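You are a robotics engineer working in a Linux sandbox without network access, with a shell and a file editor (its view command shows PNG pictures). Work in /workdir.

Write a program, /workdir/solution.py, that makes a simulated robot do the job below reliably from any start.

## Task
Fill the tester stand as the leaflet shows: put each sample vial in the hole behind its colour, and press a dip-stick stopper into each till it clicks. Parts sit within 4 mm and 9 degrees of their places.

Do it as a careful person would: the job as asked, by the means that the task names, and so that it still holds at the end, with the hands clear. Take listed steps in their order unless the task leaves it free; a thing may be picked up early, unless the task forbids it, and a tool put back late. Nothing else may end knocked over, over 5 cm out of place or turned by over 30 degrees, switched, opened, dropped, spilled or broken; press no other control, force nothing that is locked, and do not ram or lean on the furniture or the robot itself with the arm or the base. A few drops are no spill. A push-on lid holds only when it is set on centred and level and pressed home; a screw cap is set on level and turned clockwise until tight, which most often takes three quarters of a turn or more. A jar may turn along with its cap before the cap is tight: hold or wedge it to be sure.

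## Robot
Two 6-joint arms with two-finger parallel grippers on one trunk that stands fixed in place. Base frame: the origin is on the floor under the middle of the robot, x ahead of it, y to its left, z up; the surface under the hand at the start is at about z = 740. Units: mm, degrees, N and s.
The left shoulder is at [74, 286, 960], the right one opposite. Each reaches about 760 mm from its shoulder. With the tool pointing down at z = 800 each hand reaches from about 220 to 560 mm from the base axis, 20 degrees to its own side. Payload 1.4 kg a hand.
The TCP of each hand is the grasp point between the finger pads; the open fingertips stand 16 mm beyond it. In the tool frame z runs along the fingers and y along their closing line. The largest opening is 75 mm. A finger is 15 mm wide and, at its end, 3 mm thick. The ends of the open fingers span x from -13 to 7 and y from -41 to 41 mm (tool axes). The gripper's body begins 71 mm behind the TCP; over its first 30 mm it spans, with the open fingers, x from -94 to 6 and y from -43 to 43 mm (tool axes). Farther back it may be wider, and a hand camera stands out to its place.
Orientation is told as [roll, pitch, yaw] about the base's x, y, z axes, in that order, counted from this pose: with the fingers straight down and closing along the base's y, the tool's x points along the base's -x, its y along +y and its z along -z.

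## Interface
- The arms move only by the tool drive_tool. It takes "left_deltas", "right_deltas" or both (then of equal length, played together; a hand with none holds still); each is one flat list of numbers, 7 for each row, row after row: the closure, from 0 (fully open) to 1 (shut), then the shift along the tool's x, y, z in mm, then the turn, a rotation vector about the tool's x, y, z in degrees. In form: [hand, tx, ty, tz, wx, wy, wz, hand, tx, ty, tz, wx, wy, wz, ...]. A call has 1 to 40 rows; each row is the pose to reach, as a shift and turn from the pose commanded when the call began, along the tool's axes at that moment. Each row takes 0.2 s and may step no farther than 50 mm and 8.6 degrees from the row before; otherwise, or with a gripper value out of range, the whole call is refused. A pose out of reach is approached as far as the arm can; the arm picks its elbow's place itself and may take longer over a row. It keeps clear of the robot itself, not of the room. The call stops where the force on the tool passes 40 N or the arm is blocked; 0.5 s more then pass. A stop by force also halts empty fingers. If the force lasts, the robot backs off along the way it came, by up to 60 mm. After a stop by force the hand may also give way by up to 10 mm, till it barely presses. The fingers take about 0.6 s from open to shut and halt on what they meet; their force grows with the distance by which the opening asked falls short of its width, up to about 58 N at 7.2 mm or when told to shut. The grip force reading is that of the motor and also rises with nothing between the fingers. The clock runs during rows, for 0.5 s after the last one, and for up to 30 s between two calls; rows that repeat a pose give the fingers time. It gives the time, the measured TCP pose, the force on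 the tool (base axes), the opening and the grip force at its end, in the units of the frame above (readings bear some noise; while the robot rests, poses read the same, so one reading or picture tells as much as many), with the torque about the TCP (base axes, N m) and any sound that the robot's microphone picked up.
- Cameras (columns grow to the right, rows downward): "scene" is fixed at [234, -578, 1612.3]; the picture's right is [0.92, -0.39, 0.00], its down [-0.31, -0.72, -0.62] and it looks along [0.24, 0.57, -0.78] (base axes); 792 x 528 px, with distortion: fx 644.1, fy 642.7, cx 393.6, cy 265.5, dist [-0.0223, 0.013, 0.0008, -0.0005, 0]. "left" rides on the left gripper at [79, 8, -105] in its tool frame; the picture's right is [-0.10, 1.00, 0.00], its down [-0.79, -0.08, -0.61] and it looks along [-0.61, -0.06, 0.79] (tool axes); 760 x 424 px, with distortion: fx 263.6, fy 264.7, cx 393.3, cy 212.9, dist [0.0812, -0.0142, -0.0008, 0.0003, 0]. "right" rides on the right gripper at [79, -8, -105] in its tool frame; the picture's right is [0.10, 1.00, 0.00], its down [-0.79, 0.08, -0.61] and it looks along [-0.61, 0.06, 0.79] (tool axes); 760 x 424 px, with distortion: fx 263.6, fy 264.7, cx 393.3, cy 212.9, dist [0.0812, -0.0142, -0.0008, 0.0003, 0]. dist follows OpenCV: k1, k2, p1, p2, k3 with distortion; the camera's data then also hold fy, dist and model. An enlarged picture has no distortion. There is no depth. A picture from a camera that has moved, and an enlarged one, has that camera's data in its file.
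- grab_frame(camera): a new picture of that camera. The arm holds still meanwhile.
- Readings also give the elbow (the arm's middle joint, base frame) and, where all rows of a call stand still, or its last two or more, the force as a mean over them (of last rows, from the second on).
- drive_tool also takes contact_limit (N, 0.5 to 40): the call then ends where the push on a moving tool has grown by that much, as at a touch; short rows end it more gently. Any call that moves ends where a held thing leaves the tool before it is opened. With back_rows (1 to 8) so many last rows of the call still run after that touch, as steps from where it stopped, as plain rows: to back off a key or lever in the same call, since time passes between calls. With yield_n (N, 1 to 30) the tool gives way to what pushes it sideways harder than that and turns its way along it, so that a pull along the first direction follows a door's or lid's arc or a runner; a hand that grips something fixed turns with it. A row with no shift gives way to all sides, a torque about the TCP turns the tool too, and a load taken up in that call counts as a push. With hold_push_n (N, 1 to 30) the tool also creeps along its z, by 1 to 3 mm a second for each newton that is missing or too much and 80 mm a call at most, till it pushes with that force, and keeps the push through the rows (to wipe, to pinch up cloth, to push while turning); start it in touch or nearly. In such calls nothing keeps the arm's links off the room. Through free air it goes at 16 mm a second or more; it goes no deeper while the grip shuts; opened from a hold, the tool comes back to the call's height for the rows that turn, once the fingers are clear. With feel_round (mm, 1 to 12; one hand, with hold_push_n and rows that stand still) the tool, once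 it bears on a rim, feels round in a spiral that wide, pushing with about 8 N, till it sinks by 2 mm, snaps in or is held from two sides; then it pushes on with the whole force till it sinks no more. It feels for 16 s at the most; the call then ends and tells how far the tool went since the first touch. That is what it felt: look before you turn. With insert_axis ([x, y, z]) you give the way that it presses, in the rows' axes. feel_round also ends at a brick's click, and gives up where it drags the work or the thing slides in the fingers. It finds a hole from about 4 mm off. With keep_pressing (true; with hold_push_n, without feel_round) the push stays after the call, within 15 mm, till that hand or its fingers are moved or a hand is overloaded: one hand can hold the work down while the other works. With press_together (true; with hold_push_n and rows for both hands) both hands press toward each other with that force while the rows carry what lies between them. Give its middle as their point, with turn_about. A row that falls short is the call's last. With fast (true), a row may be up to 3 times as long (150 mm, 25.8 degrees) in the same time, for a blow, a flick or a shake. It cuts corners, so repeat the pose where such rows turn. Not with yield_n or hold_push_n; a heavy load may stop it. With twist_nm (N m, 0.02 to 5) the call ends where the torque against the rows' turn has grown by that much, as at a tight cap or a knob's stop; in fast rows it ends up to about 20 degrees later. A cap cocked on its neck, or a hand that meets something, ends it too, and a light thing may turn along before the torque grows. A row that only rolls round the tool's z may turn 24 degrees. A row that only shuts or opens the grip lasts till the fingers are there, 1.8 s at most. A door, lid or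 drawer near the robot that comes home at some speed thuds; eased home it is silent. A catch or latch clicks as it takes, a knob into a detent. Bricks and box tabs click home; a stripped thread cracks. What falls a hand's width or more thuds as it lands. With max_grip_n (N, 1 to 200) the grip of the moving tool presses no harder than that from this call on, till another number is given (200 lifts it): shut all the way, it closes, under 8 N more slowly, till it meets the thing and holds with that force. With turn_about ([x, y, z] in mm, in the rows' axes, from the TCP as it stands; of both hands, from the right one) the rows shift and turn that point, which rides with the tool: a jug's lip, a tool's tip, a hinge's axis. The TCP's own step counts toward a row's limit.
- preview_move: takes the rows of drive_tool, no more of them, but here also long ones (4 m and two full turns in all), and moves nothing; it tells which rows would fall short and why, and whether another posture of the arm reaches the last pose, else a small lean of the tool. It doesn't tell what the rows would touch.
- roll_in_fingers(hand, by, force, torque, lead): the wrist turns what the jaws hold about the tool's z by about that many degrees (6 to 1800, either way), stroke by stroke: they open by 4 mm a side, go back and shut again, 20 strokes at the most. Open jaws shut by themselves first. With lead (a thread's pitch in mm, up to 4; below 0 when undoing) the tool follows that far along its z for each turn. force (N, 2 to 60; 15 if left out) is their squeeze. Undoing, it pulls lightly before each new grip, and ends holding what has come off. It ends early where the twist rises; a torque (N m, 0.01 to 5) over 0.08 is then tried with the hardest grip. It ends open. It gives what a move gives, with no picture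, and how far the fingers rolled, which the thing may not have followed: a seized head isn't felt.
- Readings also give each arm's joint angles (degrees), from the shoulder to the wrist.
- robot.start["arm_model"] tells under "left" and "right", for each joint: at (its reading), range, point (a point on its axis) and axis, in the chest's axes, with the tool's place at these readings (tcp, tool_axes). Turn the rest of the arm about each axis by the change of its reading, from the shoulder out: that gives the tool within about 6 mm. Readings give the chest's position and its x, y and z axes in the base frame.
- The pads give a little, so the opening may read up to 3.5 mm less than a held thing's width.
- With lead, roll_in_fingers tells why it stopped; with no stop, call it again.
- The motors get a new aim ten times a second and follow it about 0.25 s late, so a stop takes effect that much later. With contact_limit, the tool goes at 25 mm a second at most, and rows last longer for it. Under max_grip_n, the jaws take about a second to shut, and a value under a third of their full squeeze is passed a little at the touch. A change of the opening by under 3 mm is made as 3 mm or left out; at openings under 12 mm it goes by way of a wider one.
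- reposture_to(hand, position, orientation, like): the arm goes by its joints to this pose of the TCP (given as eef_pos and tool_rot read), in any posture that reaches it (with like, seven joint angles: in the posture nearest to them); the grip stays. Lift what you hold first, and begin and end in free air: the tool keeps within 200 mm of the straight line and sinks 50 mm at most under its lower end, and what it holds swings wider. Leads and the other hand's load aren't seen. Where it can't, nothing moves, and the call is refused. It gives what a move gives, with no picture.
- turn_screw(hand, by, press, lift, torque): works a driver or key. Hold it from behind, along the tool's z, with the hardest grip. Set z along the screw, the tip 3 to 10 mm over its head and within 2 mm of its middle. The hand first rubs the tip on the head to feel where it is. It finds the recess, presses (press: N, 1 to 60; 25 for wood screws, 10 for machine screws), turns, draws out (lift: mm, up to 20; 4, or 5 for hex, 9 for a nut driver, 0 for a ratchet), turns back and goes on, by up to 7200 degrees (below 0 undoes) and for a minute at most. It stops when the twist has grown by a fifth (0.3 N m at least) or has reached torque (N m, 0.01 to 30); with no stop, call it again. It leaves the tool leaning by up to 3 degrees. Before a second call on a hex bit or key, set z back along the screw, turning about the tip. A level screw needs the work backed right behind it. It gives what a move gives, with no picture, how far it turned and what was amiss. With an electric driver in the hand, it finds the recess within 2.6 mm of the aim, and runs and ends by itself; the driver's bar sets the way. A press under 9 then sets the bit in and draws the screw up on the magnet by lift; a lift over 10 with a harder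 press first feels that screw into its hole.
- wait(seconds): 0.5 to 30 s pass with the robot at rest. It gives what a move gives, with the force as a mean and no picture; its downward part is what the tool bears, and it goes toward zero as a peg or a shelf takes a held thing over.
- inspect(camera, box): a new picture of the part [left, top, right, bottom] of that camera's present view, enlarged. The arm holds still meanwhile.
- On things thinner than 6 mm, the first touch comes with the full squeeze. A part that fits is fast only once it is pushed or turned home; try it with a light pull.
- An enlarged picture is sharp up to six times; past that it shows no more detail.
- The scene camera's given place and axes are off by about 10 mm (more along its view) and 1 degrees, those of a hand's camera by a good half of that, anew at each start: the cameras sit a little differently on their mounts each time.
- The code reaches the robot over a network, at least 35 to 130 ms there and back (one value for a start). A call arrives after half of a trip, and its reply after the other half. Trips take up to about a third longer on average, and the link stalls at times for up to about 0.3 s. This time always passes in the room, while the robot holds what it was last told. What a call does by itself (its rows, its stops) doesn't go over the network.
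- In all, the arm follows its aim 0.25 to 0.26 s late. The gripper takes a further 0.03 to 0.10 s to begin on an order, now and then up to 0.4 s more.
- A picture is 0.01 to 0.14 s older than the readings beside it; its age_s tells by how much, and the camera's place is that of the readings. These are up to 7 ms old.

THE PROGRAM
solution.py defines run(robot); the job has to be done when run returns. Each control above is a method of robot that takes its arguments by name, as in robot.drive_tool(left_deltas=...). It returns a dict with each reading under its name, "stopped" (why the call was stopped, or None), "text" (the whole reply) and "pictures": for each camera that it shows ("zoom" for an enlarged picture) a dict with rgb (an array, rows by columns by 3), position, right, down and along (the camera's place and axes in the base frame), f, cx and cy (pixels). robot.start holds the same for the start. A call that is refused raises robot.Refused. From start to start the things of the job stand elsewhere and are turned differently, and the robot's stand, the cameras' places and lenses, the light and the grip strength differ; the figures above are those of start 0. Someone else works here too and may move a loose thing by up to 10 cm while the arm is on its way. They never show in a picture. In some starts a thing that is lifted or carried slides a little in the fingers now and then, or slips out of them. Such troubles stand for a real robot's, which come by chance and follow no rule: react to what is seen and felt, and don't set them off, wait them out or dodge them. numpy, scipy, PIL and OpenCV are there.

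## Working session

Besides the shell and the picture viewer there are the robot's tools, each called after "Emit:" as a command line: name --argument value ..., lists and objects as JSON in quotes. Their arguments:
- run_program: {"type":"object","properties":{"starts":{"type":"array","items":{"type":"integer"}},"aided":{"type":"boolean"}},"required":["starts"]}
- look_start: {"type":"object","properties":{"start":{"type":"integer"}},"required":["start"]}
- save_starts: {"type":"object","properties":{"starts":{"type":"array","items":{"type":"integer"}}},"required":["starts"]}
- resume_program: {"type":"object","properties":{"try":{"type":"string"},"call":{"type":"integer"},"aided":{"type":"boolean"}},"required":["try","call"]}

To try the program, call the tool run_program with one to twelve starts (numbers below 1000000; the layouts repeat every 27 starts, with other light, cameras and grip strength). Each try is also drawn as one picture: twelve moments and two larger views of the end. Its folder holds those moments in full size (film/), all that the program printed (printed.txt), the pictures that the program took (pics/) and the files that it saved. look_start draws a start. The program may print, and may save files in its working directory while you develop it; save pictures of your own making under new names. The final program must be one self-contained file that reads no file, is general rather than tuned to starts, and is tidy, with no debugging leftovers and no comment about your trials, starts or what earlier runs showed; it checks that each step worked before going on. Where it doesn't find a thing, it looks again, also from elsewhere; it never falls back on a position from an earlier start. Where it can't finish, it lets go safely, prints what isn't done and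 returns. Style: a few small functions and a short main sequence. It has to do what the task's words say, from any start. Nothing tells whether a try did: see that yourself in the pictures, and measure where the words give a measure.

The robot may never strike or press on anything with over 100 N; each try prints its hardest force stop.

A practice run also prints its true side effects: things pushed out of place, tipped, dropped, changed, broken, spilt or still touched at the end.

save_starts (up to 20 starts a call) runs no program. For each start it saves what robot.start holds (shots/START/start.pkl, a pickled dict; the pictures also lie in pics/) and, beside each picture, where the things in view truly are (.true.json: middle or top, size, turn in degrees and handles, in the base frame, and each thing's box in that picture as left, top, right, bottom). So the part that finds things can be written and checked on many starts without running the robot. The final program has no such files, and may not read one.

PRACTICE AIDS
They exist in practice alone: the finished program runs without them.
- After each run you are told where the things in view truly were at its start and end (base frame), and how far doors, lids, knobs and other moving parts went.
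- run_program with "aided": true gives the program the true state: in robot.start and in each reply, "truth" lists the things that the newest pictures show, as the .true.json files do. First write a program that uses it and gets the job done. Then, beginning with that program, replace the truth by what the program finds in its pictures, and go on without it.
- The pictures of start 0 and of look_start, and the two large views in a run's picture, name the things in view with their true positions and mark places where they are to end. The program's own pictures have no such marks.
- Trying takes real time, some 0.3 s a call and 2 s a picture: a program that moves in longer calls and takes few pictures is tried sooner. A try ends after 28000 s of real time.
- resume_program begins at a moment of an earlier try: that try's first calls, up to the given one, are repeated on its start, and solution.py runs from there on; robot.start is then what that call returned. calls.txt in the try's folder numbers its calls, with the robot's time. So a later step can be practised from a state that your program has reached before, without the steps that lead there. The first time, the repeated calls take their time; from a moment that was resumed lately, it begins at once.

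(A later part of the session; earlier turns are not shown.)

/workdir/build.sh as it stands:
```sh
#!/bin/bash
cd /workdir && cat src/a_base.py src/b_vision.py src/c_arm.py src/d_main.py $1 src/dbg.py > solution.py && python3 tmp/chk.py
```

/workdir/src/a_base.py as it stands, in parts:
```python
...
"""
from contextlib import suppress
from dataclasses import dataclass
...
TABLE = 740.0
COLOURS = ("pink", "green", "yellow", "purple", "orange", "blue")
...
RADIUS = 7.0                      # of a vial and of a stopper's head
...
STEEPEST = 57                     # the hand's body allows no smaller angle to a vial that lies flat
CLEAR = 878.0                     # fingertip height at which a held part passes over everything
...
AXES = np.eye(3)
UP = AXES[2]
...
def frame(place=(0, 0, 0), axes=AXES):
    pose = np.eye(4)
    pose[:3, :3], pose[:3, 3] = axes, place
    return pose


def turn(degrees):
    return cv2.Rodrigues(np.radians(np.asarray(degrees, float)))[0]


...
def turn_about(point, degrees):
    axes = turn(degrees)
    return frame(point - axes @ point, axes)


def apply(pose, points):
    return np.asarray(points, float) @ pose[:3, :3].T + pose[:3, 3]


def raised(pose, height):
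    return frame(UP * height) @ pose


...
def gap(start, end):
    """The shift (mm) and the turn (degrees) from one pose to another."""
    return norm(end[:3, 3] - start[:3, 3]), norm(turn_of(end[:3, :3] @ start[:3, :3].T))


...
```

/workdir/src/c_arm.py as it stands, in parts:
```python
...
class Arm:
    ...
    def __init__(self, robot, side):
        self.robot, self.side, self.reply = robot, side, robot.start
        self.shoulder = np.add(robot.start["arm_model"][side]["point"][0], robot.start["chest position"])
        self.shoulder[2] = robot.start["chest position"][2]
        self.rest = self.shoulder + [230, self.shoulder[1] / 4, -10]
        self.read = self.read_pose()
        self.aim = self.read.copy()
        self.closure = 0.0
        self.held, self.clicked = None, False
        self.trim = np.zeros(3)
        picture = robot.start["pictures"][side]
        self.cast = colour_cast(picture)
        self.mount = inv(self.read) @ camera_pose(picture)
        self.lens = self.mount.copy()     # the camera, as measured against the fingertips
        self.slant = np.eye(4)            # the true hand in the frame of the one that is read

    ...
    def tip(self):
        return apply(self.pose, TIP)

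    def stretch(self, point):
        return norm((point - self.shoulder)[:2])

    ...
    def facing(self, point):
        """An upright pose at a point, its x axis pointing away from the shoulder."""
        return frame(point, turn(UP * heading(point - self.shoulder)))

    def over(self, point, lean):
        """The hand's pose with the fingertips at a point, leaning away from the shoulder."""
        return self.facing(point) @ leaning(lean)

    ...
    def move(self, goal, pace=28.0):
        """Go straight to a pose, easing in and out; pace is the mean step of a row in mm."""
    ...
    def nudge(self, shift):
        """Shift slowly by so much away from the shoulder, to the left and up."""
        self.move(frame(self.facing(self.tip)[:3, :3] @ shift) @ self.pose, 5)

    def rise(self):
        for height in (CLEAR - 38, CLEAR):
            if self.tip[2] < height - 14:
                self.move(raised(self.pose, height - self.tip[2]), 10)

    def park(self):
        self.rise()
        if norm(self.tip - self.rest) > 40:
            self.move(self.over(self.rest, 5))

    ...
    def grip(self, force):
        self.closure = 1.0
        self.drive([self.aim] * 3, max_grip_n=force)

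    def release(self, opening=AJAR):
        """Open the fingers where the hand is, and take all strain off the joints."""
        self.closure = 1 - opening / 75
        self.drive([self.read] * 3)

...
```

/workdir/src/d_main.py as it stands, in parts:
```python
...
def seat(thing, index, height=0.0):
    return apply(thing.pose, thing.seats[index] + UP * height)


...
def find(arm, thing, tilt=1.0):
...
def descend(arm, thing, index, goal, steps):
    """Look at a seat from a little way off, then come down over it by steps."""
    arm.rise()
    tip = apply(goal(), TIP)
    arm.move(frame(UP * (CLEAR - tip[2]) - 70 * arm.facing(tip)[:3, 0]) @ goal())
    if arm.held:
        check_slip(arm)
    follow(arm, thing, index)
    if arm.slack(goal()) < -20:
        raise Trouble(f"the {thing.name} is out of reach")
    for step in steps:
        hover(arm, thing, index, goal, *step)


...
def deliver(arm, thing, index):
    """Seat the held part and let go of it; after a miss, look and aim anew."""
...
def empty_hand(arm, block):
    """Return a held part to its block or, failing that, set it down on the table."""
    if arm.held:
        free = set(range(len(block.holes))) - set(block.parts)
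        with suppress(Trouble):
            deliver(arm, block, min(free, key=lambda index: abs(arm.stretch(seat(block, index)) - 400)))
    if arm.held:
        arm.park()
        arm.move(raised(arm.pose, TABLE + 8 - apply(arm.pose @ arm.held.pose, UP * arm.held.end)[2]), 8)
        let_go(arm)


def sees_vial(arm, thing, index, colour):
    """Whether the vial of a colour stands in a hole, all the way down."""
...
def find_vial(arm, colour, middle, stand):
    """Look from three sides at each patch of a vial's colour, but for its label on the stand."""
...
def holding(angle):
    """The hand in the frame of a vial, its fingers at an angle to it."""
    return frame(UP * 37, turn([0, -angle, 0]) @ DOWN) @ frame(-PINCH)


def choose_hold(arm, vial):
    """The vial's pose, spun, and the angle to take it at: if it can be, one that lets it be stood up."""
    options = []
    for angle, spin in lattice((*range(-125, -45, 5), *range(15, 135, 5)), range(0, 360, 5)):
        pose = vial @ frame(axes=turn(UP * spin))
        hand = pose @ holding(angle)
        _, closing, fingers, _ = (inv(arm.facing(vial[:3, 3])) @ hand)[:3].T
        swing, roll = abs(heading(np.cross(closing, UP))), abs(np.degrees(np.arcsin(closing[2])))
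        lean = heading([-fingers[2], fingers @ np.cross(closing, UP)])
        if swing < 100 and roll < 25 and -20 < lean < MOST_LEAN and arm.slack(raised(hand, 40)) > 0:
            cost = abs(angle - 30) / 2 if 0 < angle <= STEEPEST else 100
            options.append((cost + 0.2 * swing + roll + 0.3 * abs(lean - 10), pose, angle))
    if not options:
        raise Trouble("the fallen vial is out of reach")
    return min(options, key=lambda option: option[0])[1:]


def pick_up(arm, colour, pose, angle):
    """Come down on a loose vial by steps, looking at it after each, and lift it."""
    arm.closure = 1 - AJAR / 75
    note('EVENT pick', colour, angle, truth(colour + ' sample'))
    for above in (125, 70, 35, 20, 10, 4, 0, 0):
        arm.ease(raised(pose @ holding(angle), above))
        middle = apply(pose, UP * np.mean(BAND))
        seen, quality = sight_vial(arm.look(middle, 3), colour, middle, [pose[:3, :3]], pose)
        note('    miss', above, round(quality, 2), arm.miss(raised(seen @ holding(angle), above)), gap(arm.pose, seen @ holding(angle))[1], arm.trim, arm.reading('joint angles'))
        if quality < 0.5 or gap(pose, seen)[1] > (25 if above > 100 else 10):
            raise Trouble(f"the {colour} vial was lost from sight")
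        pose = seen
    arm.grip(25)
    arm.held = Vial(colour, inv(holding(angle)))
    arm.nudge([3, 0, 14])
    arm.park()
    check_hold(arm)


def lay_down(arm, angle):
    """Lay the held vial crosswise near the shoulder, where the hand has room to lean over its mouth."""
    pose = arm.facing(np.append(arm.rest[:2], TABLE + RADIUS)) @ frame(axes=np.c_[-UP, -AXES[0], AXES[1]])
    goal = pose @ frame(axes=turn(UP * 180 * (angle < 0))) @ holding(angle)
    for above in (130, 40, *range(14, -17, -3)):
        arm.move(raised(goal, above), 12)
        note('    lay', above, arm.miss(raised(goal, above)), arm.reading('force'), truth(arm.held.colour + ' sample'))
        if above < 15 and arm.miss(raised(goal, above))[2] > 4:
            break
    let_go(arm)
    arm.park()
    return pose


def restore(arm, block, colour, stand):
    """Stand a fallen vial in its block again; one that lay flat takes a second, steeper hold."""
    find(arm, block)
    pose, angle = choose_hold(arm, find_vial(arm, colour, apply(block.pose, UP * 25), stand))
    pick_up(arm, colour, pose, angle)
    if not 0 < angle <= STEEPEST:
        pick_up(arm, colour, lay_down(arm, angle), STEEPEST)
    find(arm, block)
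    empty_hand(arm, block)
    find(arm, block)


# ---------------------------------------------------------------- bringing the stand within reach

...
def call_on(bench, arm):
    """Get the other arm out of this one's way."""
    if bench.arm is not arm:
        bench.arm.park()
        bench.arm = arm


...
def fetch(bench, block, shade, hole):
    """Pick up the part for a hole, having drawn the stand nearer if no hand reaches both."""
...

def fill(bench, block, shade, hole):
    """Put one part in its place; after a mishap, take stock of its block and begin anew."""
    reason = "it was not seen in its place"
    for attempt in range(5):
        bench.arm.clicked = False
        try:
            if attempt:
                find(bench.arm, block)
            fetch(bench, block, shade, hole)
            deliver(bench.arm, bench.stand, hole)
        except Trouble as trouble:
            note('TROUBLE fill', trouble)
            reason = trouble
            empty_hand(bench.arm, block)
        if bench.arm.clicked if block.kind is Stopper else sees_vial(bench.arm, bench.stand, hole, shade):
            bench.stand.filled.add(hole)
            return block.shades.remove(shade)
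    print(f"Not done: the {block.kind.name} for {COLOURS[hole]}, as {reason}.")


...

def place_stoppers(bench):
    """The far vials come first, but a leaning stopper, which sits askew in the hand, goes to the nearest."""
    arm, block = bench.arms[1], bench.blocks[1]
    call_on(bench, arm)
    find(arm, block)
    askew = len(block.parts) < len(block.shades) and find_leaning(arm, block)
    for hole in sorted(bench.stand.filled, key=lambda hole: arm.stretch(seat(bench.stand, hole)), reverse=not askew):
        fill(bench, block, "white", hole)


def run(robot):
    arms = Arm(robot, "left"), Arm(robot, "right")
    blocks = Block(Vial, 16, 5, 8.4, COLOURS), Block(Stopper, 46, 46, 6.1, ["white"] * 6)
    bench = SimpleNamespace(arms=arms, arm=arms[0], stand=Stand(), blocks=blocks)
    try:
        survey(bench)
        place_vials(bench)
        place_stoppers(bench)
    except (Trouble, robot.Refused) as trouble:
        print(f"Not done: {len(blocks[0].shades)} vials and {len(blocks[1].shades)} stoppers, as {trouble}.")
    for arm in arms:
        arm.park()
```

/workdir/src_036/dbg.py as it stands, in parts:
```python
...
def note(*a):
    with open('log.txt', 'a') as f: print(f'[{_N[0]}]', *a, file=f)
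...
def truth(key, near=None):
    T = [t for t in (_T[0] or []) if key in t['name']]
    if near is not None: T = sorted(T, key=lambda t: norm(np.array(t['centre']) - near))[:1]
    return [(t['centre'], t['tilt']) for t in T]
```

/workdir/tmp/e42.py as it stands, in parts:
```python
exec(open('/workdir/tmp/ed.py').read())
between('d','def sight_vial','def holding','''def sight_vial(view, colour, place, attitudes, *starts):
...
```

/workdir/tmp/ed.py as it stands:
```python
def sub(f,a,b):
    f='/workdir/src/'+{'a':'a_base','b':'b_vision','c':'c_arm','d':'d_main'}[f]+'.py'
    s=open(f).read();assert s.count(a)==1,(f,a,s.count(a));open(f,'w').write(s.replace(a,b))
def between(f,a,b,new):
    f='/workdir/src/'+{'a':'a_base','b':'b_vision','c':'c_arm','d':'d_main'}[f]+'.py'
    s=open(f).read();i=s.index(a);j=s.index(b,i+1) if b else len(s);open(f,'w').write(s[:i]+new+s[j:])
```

View /workdir/tmp/a.png

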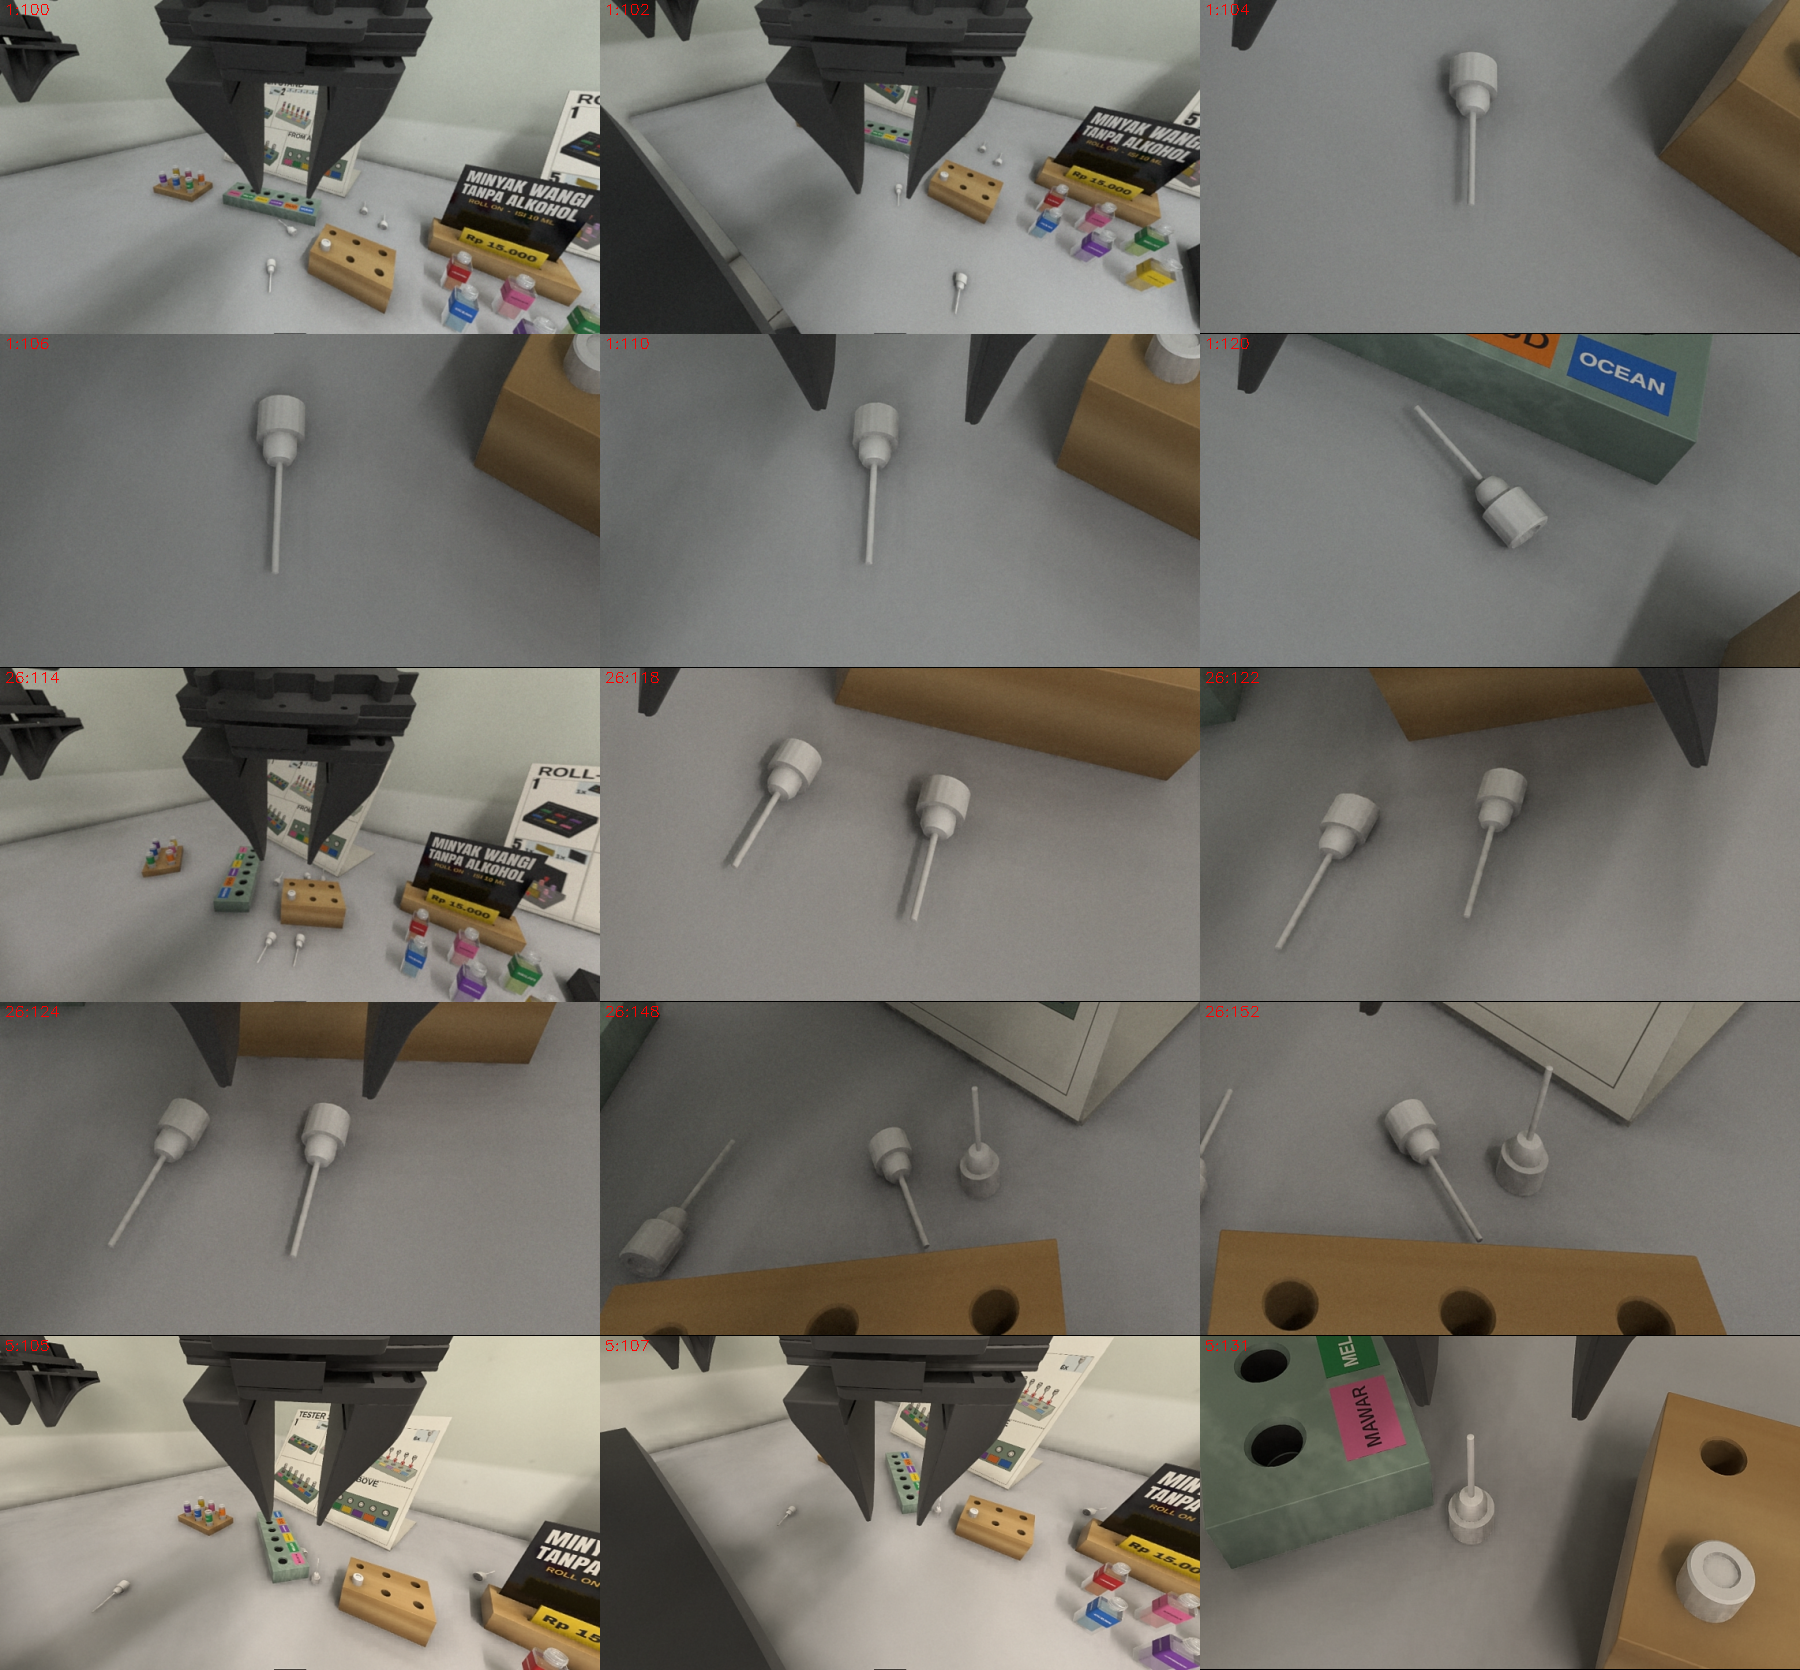

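```bash
cd /workdir && cat > tmp/e43.py <<'EOF'
exec(open('/workdir/tmp/ed.py').read())
sub('a','import suppress','import contextmanager, suppress')
sub('c','''        self.rest = self.shoulder + [230, self.shoulder[1] / 4, -10]
''','')
sub('c','''        if norm(self.tip - self.rest) > 40:
            self.move(self.over(self.rest, 5))''','''        place = self.shoulder + [230, self.shoulder[1] / 4, -10]
        if gap(self.pose, self.over(place, 5))[0] > 40 or gap(self.pose, self.over(place, 5))[1] > 20:
            self.move(self.over(place, 5))''')
sub('c','''        place = self.shoulder + [230, self.shoulder[1] / 4, -10]
        if gap(self.pose, self.over(place, 5))[0] > 40 or gap(self.pose, self.over(place, 5))[1] > 20:
            self.move(self.over(place, 5))''','''        self.move(self.over(self.shoulder + [230, self.shoulder[1] / 4, -10], 5))''')
sub('d','''    for above in (125, 70, 35, 20, 10, 4, 0, 0):''','''    arm.move(raised(pose @ holding(angle), 125))
    for above in (75, 45, 25, 12, 4, 0, 0):''')
sub('d','(25 if above > 100 else 10)','15')
sub('d','''    pose = arm.facing(np.append(arm.rest[:2], TABLE + RADIUS)) @ frame(axes=np.c_[-UP, -AXES[0], AXES[1]])
''','''    place = np.append(arm.shoulder[:2] + [255, 100], TABLE + RADIUS)
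    pose = arm.facing(place) @ frame(axes=np.c_[-UP, -AXES[0], AXES[1]])
''')
sub('d','range(-125, -45, 5), *range(15, 135, 5)','range(-115, -45, 5), *range(15, 130, 5)')
between('d','def restore','# ---------------------------------------------------------------- bringing','''def restore(arm, block, colour, stand):
    """Stand a fallen vial in its block again; one that lay flat takes a second, steeper hold."""
    pose, angle = choose_hold(arm, find_vial(arm, colour, apply(block.pose, UP * 25), stand))
    pick_up(arm, colour, pose, angle)
    if not 0 < angle <= STEEPEST:
        pick_up(arm, colour, lay_down(arm, angle), STEEPEST)
    block.parts = {index: shade for index, shade in block.parts.items() if shade != colour}
    empty_hand(arm, block)


''')
between('d','''        free = set(range(len(block.holes)))''','''    if arm.held:
        arm.park()''','''        free, colour = set(range(len(block.holes))) - set(block.parts), arm.held.colour
        index = min(free, key=lambda hole: abs(arm.stretch(seat(block, hole)) - 400))
        with suppress(Trouble):
            deliver(arm, block, index)
            block.parts[index] = colour
''')
between('d','def fill(','def place_stoppers','''@contextmanager
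def attempt(bench, block, hole):
    """Tell of a step that did not work, and leave the hand empty for the next one."""
    bench.arm.clicked = False
    try:
        yield
    except Trouble as trouble:
        print(f"The {block.kind.name} for {COLOURS[hole]} is not in yet: {trouble}.")
        note('TROUBLE fill', trouble)
        empty_hand(bench.arm, block)


def fill(bench, block, shade, hole):
    """Put one part in its place; after a mishap, take stock of its block and begin anew."""
    for again in range(5):
        with attempt(bench, block, hole):
            if again:
                find(bench.arm, block)
            fetch(bench, block, shade, hole)
            deliver(bench.arm, bench.stand, hole)
        if bench.arm.clicked if block.kind is Stopper else sees_vial(bench.arm, bench.stand, hole, shade):
            bench.stand.filled.add(hole)
            return block.shades.remove(shade)
        if block.kind is Vial and shade not in block.parts.values():
            return


def place_vials(bench):
    """The far holes come first; a vial that has fallen waits till the others are out of the way."""
    arm, block = bench.arms[0], bench.blocks[0]
    for hole in sorted(range(6), key=lambda hole: -arm.stretch(seat(bench.stand, hole))):
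        fill(bench, block, COLOURS[hole], hole)
    for hole, colour in 4 * list(enumerate(COLOURS)):
        if colour in block.shades:
            with attempt(bench, block, hole):
                call_on(bench, arm)
                restore(arm, block, colour, bench.stand)
                fill(bench, block, colour, hole)


''')
between('d','''        print(f"Not done: {len(blocks''',None,'''        print(f"Stopped: {trouble}.")
    for arm in arms:
        arm.park()
    for block in blocks:
        if block.shades:
            print(f"Not done: these {block.kind.name}s are not in place: {', '.join(block.shades)}.")
''')
EOF
python3 tmp/e43.py
cat > tmp/x_slip.py <<'EOF'


_take0, _cnt = take, [0, None]
def take(arm, block, index, lean):
    _take0(arm, block, index, lean)
    if _cnt[1] is None:
        rng = np.random.default_rng(int(arm.tip[0] * 1000)); _cnt[1] = rng
        _cnt.append({int(rng.integers(6)), int(rng.integers(7))})
    rng = _cnt[1]
    if _cnt[0] in _cnt[2] and block.kind is Vial:
        colour = arm.held.colour
        if rng.uniform() < 0.25:
            arm.rise()
            arm.move(frame((np.array([520, 30, CLEAR]) - arm.tip) * rng.uniform(0, 0.7)) @ arm.pose)
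        else:
            arm.nudge([0, 0, rng.uniform(10, 30)])
            arm.nudge(turn(UP * rng.uniform(0, 360)) @ [rng.uniform(4, 8), 0, 0])
        arm.move(turn_about(arm.tip - UP * 34, turn(UP * rng.uniform(0, 360)) @ [rng.uniform(0, 10), 0, 0]) @ arm.pose)
        arm.release(); arm.rise(); arm.grip(25)
        note('EVENT dropped', colour, truth(colour + ' sample'))
    _cnt[0] += 1
def place_stoppers(bench): pass
EOF
./build.sh tmp/x_slip.py
```

```text
(no output)
```

Emit:
run_program --starts '[0,3,10,13,20,412345]' --aided true

```text
start 0: the program ran to its end; ended at 694 s after 546 calls; force stops 0; side effects: none; picture: runs/040_start0/film.png
truly, at the start (base frame, mm): marble tester stand middle [492.0, -86.0, 753.0], turned 161.0 degrees; pink sample vial middle [511.0, 185.0, 768.0], turned -60.0 degrees; green sample vial middle [497.0, 133.0, 768.0], turned -60.0 degrees; yellow sample vial middle [492.0, 218.0, 768.0], turned -60.0 degrees; purple sample vial middle [459.0, 199.0, 768.0], turned -60.0 degrees; orange sample vial middle [530.0, 152.0, 768.0], turned -60.0 degrees; blue sample vial middle [478.0, 166.0, 768.0], turned -60.0 degrees; dip-stick stopper middle [404.0, -239.0, 772.0], turned -67.0 degrees; dip-stick stopper middle [419.0, -274.0, 772.0], turned -67.0 degrees; dip-stick stopper middle [434.0, -309.0, 772.0], turned -67.0 degrees; dip-stick stopper middle [439.0, -224.0, 772.0], turned -67.0 degrees; dip-stick stopper middle [454.0, -259.0, 772.0], turned -67.0 degrees; dip-stick stopper middle [469.0, -294.0, 772.0], turned -67.0 degrees; purple roll-on bottle middle [445.0, -454.0, 773.0], turned -90.0 degrees; yellow roll-on bottle middle [445.0, -510.0, 773.0], turned -90.0 degrees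; blue roll-on bottle middle [445.0, -398.0, 773.0], turned -90.0 degrees
truly, at the end (base frame, mm): marble tester stand middle [483.0, -59.0, 753.0], turned 162.0 degrees; pink sample vial middle [308.0, 410.0, 747.0], turned 20.0 degrees; green sample vial middle [528.0, -84.0, 771.0], turned -78.0 degrees; yellow sample vial middle [495.0, -73.0, 771.0], turned -94.0 degrees; purple sample vial middle [463.0, -63.0, 771.0], turned -88.0 degrees; orange sample vial middle [431.0, -52.0, 771.0], turned -84.0 degrees; blue sample vial middle [398.0, -43.0, 771.0], turned -84.0 degrees; dip-stick stopper middle [404.0, -239.0, 772.0], turned -67.0 degrees; dip-stick stopper middle [419.0, -274.0, 772.0], turned -67.0 degrees; dip-stick stopper middle [434.0, -309.0, 772.0], turned -67.0 degrees; dip-stick stopper middle [439.0, -224.0, 772.0], turned -67.0 degrees; dip-stick stopper middle [454.0, -259.0, 772.0], turned -67.0 degrees; dip-stick stopper middle [469.0, -294.0, 772.0], turned -67.0 degrees; blue roll-on bottle middle [445.0, -398.0, 773.0], turned -90.0 degrees; purple roll-on bottle middle [445.0, -454.0, 773.0], turned -90.0 degrees; stopper block middle [437.0, -267.0, 763.0], turned -67.0 degrees
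The vial for pink is not in yet: the part is not in the fingers.
The vial for blue is not in yet: the part is not in the fingers.
The vial for pink is not in yet: something is in the way.
The vial for blue is not in yet: the hand did not get to its place over the vial block.
The vial for pink is not in yet: something is in the way.
The vial for pink is not in yet: the pink vial was lost from sight.
The vial for pink is not in yet: something is in the way.
Not done: these vials are not in place: pink.
Not done: these stoppers are not in place: white, white, white, white, white, white.

start 3: the program ran to its end; ended at 533 s after 386 calls; force stops 3, the hardest at 47 N; side effects: none; picture: runs/040_start3/film.png
truly, at the start (base frame, mm): marble tester stand middle [545.0, -69.0, 753.0], turned 22.0 degrees; pink sample vial middle [534.0, 103.0, 768.0], turned -92.0 degrees; green sample vial middle [495.0, 66.0, 768.0], turned -92.0 degrees; yellow sample vial middle [535.0, 141.0, 768.0], turned -92.0 degrees; purple sample vial middle [497.0, 142.0, 768.0], turned -92.0 degrees; orange sample vial middle [533.0, 65.0, 768.0], turned -92.0 degrees; blue sample vial middle [496.0, 104.0, 768.0], turned -92.0 degrees; dip-stick stopper middle [545.0, -193.0, 772.0], turned -82.0 degrees; dip-stick stopper middle [550.0, -231.0, 772.0], turned -82.0 degrees; dip-stick stopper middle [555.0, -269.0, 772.0], turned -82.0 degrees; dip-stick stopper middle [583.0, -188.0, 772.0], turned -82.0 degrees; dip-stick stopper middle [588.0, -226.0, 772.0], turned -82.0 degrees; dip-stick stopper middle [593.0, -263.0, 772.0], turned -82.0 degrees; stopper block middle [569.0, -228.0, 763.0], turned -82.0 degrees; vial block middle [515.0, 103.0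, 748.0], turned -92.0 degrees; blue roll-on bottle middle [495.0, -448.0, 773.0], turned -90.0 degrees
truly, at the end (base frame, mm): marble tester stand middle [545.0, -69.0, 753.0], turned 22.0 degrees; pink sample vial middle [462.0, -91.0, 771.0], turned -115.0 degrees; green sample vial middle [219.0, 318.0, 747.0], turned 42.0 degrees; yellow sample vial middle [525.0, -66.0, 771.0], turned -112.0 degrees; purple sample vial middle [557.0, -53.0, 771.0], turned -107.0 degrees; orange sample vial middle [588.0, -40.0, 771.0], turned -98.0 degrees; blue sample vial middle [620.0, -27.0, 771.0], turned -111.0 degrees; dip-stick stopper middle [545.0, -193.0, 772.0], turned -82.0 degrees; dip-stick stopper middle [550.0, -231.0, 772.0], turned -82.0 degrees; dip-stick stopper middle [555.0, -269.0, 772.0], turned -82.0 degrees; dip-stick stopper middle [583.0, -188.0, 772.0], turned -82.0 degrees; dip-stick stopper middle [588.0, -226.0, 772.0], turned -82.0 degrees; dip-stick stopper middle [593.0, -263.0, 772.0], turned -82.0 degrees; blue roll-on bottle middle [495.0, -448.0, 773.0], turned -90.0 degrees; purple roll-on bottle middle [495.0, -504.0, 773.0], turned -90.0 degrees; red roll-on bottle middle [555.0, -448.0, 773.0], turned -90.0 degrees
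The vial for blue is not in yet: the part is not in the fingers.
The vial for green is not in yet: the part is not in the fingers.
The vial for green is not in yet: something is in the way.
The vial for green is not in yet: the green vial was lost from sight.
The vial for green is not in yet: the green vial was not found.
The vial for green is not in yet: the green vial was not found.
Not done: these vials are not in place: green.
Not done: these stoppers are not in place: white, white, white, white, white, white.

start 10: the program ran to its end; ended at 521 s after 416 calls; force stops 0; side effects: none; picture: runs/040_start10/film.png
truly, at the start (base frame, mm): marble tester stand middle [569.0, 20.0, 753.0], turned -20.0 degrees; pink sample vial middle [452.0, 203.0, 768.0], turned -118.0 degrees; green sample vial middle [400.0, 188.0, 768.0], turned -118.0 degrees; yellow sample vial middle [470.0, 236.0, 768.0], turned -118.0 degrees; purple sample vial middle [436.0, 254.0, 768.0], turned -118.0 degrees; orange sample vial middle [433.0, 169.0, 768.0], turned -118.0 degrees; blue sample vial middle [418.0, 221.0, 768.0], turned -118.0 degrees; dip-stick stopper middle [504.0, -131.0, 772.0], turned -84.0 degrees; dip-stick stopper middle [509.0, -169.0, 772.0], turned -84.0 degrees; dip-stick stopper middle [513.0, -207.0, 772.0], turned -84.0 degrees; dip-stick stopper middle [542.0, -127.0, 772.0], turned -84.0 degrees; dip-stick stopper middle [546.0, -165.0, 772.0], turned -84.0 degrees; dip-stick stopper middle [551.0, -202.0, 772.0], turned -84.0 degrees; vial block middle [435.0, 212.0, 748.0], turned -118.0 degrees; yellow roll-on bottle middle [495.0, -410.0, 773.0], turned -90.0 degrees; purple roll-on bottle middle [495.0, -354.0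, 773.0], turned -90.0 degrees
truly, at the end (base frame, mm): marble tester stand middle [551.0, 17.0, 753.0], turned -20.0 degrees; pink sample vial middle [474.0, 55.0, 771.0], turned -66.0 degrees; green sample vial middle [506.0, 44.0, 771.0], turned -130.0 degrees; yellow sample vial middle [539.0, 33.0, 771.0], turned -138.0 degrees; purple sample vial middle [571.0, 22.0, 771.0], turned -139.0 degrees; orange sample vial middle [602.0, 10.0, 771.0], turned -127.0 degrees; blue sample vial middle [634.0, -2.0, 771.0], turned -148.0 degrees; dip-stick stopper middle [504.0, -131.0, 772.0], turned -84.0 degrees; dip-stick stopper middle [509.0, -169.0, 772.0], turned -84.0 degrees; dip-stick stopper middle [513.0, -207.0, 772.0], turned -84.0 degrees; dip-stick stopper middle [542.0, -127.0, 772.0], turned -84.0 degrees; dip-stick stopper middle [546.0, -165.0, 772.0], turned -84.0 degrees; dip-stick stopper middle [551.0, -202.0, 772.0], turned -84.0 degrees; purple roll-on bottle middle [495.0, -354.0, 773.0], turned -90.0 degrees; yellow roll-on bottle middle [495.0, -410.0, 773.0], turned -90.0 degrees; blue roll-on bottle middle [495.0, -298.0, 773.0], turned -90.0 degrees
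The vial for blue is not in yet: the part is not in the fingers.
The vial for pink is not in yet: the part is not in the fingers.
Not done: these stoppers are not in place: white, white, white, white, white, white.

start 13: the program ran to its end; ended at 410 s after 336 calls; force stops 0; side effects: none; picture: runs/040_start13/film.png
truly, at the start (base frame, mm): marble tester stand middle [530.0, -57.0, 753.0], turned -12.0 degrees; pink sample vial middle [590.0, 117.0, 768.0], turned -70.0 degrees; green sample vial middle [567.0, 68.0, 768.0], turned -70.0 degrees; yellow sample vial middle [576.0, 152.0, 768.0], turned -70.0 degrees; purple sample vial middle [541.0, 139.0, 768.0], turned -70.0 degrees; orange sample vial middle [603.0, 81.0, 768.0], turned -70.0 degrees; blue sample vial middle [554.0, 104.0, 768.0], turned -70.0 degrees; dip-stick stopper middle [461.0, -207.0, 772.0], turned -85.0 degrees; dip-stick stopper middle [465.0, -245.0, 772.0], turned -85.0 degrees; dip-stick stopper middle [468.0, -283.0, 772.0], turned -85.0 degrees; dip-stick stopper middle [499.0, -204.0, 772.0], turned -85.0 degrees; dip-stick stopper middle [503.0, -242.0, 772.0], turned -85.0 degrees; dip-stick stopper middle [506.0, -280.0, 772.0], turned -85.0 degrees; yellow roll-on bottle middle [545.0, -510.0, 773.0], turned -90.0 degrees; purple roll-on bottle middle [545.0, -454.0, 773.0], turned -90.0 degrees; blue roll-on bottle middle [545.0, -398.0, 773.0], turned -90.0 degrees
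truly, at the end (base frame, mm): marble tester stand middle [530.0, -57.0, 753.0], turned -12.0 degrees; pink sample vial middle [448.0, -30.0, 771.0], turned -90.0 degrees; green sample vial middle [577.0, 56.0, 779.0], turned -68.0 degrees; yellow sample vial middle [515.0, -44.0, 771.0], turned -83.0 degrees; purple sample vial middle [548.0, -51.0, 771.0], turned -86.0 degrees; orange sample vial middle [581.0, -58.0, 771.0], turned -81.0 degrees; blue sample vial middle [614.0, -65.0, 771.0], turned -87.0 degrees; dip-stick stopper middle [461.0, -207.0, 772.0], turned -85.0 degrees; dip-stick stopper middle [465.0, -245.0, 772.0], turned -85.0 degrees; dip-stick stopper middle [468.0, -283.0, 772.0], turned -85.0 degrees; dip-stick stopper middle [499.0, -204.0, 772.0], turned -85.0 degrees; dip-stick stopper middle [503.0, -242.0, 772.0], turned -85.0 degrees; dip-stick stopper middle [506.0, -280.0, 772.0], turned -85.0 degrees; stopper block middle [484.0, -244.0, 763.0], turned -85.0 degrees; blue roll-on bottle middle [545.0, -398.0, 773.0], turned -90.0 degrees; purple roll-on bottle middle [545.0, -454.0, 773.0], turned -90.0 degrees
The vial for yellow is not in yet: the part is not in the fingers.
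The vial for green is not in yet: the part is not in the fingers.
The vial for green is not in yet: the green vial was not found.
The vial for green is not in yet: the green vial was not found.
The vial for green is not in yet: the green vial was not found.
The vial for green is not in yet: the green vial was not found.
Not done: these vials are not in place: green.
Not done: these stoppers are not in place: white, white, white, white, white, white.

start 20: the program ran to its end; ended at 818 s after 557 calls; force stops 0; side effects: none; picture: runs/040_start20/film.png
truly, at the start (base frame, mm): marble tester stand middle [530.0, 13.0, 753.0], turned -109.0 degrees; pink sample vial middle [398.0, 152.0, 768.0], turned -62.0 degrees; green sample vial middle [382.0, 100.0, 768.0], turned -62.0 degrees; yellow sample vial middle [380.0, 185.0, 768.0], turned -62.0 degrees; purple sample vial middle [346.0, 167.0, 768.0], turned -62.0 degrees; orange sample vial middle [416.0, 118.0, 768.0], turned -62.0 degrees; blue sample vial middle [364.0, 134.0, 768.0], turned -62.0 degrees; dip-stick stopper middle [530.0, -158.0, 772.0], turned -77.0 degrees; dip-stick stopper middle [538.0, -195.0, 772.0], turned -77.0 degrees; dip-stick stopper middle [534.0, -256.0, 772.0], turned 33.0 degrees; dip-stick stopper middle [567.0, -149.0, 772.0], turned -77.0 degrees; dip-stick stopper middle [576.0, -186.0, 772.0], turned -77.0 degrees; dip-stick stopper middle [584.0, -224.0, 772.0], turned -77.0 degrees; vial block middle [381.0, 143.0, 748.0], turned -62.0 degrees; yellow roll-on bottle middle [445.0, -460.0, 773.0], turned -90.0 degrees; purple roll-on bottle middle [445.0, -404.0, 773.0], turned -90.0 degrees
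truly, at the end (base frame, mm): marble tester stand middle [530.0, 13.0, 753.0], turned -109.0 degrees; pink sample vial middle [311.0, 417.0, 760.0], turned 20.0 degrees; green sample vial middle [556.0, 58.0, 771.0], turned -56.0 degrees; yellow sample vial middle [545.0, 26.0, 771.0], turned -70.0 degrees; purple sample vial middle [534.0, -6.0, 771.0], turned -70.0 degrees; orange sample vial middle [523.0, -39.0, 771.0], turned -73.0 degrees; blue sample vial middle [313.0, 415.0, 747.0], turned 20.0 degrees; dip-stick stopper middle [530.0, -158.0, 772.0], turned -77.0 degrees; dip-stick stopper middle [538.0, -195.0, 772.0], turned -77.0 degrees; dip-stick stopper middle [534.0, -256.0, 772.0], turned 33.0 degrees; dip-stick stopper middle [567.0, -149.0, 772.0], turned -77.0 degrees; dip-stick stopper middle [576.0, -186.0, 772.0], turned -77.0 degrees; dip-stick stopper middle [584.0, -224.0, 772.0], turned -77.0 degrees; blue roll-on bottle middle [445.0, -348.0, 773.0], turned -90.0 degrees; purple roll-on bottle middle [445.0, -404.0, 773.0], turned -90.0 degrees; yellow roll-on bottle middle [445.0, -460.0, 773.0], turned -90.0 degrees
The vial for blue is not in yet: the part is not in the fingers.
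The vial for pink is not in yet: the part is not in the fingers.
The vial for pink is not in yet: something is in the way.
The vial for blue is not in yet: something is in the way.
The vial for pink is not in yet: something is in the way.
The vial for blue is not in yet: something is in the way.
The vial for pink is not in yet: something is in the way.
The vial for blue is not in yet: something is in the way.
The vial for pink is not in yet: something is in the way.
The vial for blue is not in yet: the blue vial was not found.
Not done: these vials are not in place: pink, blue.
Not done: these stoppers are not in place: white, white, white, white, white, white.

start 412345: the program ran to its end; ended at 457 s after 370 calls; force stops 0; side effects: none; picture: runs/040_start412345/film.png
truly, at the start (base frame, mm): marble tester stand middle [555.0, 32.0, 753.0], turned -75.0 degrees; pink sample vial middle [500.0, 255.0, 768.0], turned -76.0 degrees; green sample vial middle [473.0, 209.0, 768.0], turned -76.0 degrees; yellow sample vial middle [491.0, 292.0, 768.0], turned -76.0 degrees; purple sample vial middle [454.0, 283.0, 768.0], turned -76.0 degrees; orange sample vial middle [509.0, 218.0, 768.0], turned -76.0 degrees; blue sample vial middle [463.0, 246.0, 768.0], turned -76.0 degrees; dip-stick stopper middle [469.0, -135.0, 772.0], turned -86.0 degrees; dip-stick stopper middle [471.0, -172.0, 772.0], turned -86.0 degrees; dip-stick stopper middle [474.0, -210.0, 772.0], turned -86.0 degrees; dip-stick stopper middle [507.0, -132.0, 772.0], turned -86.0 degrees; dip-stick stopper middle [509.0, -170.0, 772.0], turned -86.0 degrees; dip-stick stopper middle [512.0, -208.0, 772.0], turned -86.0 degrees; yellow roll-on bottle middle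 [495.0, -410.0, 773.0], turned -90.0 degrees; purple roll-on bottle middle [495.0, -354.0, 773.0], turned -90.0 degrees; blue roll-on bottle middle [495.0, -298.0, 773.0], turned -90.0 degrees
truly, at the end (base frame, mm): marble tester stand middle [555.0, 32.0, 753.0], turned -75.0 degrees; pink sample vial middle [542.0, 117.0, 771.0], turned -92.0 degrees; green sample vial middle [551.0, 84.0, 771.0], turned -125.0 degrees; yellow sample vial middle [560.0, 52.0, 771.0], turned -97.0 degrees; purple sample vial middle [569.0, 18.0, 771.0], turned -100.0 degrees; orange sample vial middle [578.0, -14.0, 771.0], turned -97.0 degrees; blue sample vial middle [587.0, -47.0, 771.0], turned -102.0 degrees; dip-stick stopper middle [469.0, -135.0, 772.0], turned -86.0 degrees; dip-stick stopper middle [471.0, -172.0, 772.0], turned -86.0 degrees; dip-stick stopper middle [474.0, -210.0, 772.0], turned -86.0 degrees; dip-stick stopper middle [507.0, -132.0, 772.0], turned -86.0 degrees; dip-stick stopper middle [509.0, -170.0, 772.0], turned -86.0 degrees; dip-stick stopper middle [512.0, -208.0, 772.0], turned -86.0 degrees; purple roll-on bottle middle [495.0, -354.0, 773.0], turned -90.0 degrees; yellow roll-on bottle middle [495.0, -410.0, 773.0], turned -90.0 degrees; blue roll-on bottle middle [495.0, -298.0, 773.0], turned -90.0 degrees
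The vial for yellow is not in yet: the part is not in the fingers.
The vial for green is not in yet: the part is not in the fingers.
Not done: these stoppers are not in place: white, white, white, white, white, white.
```

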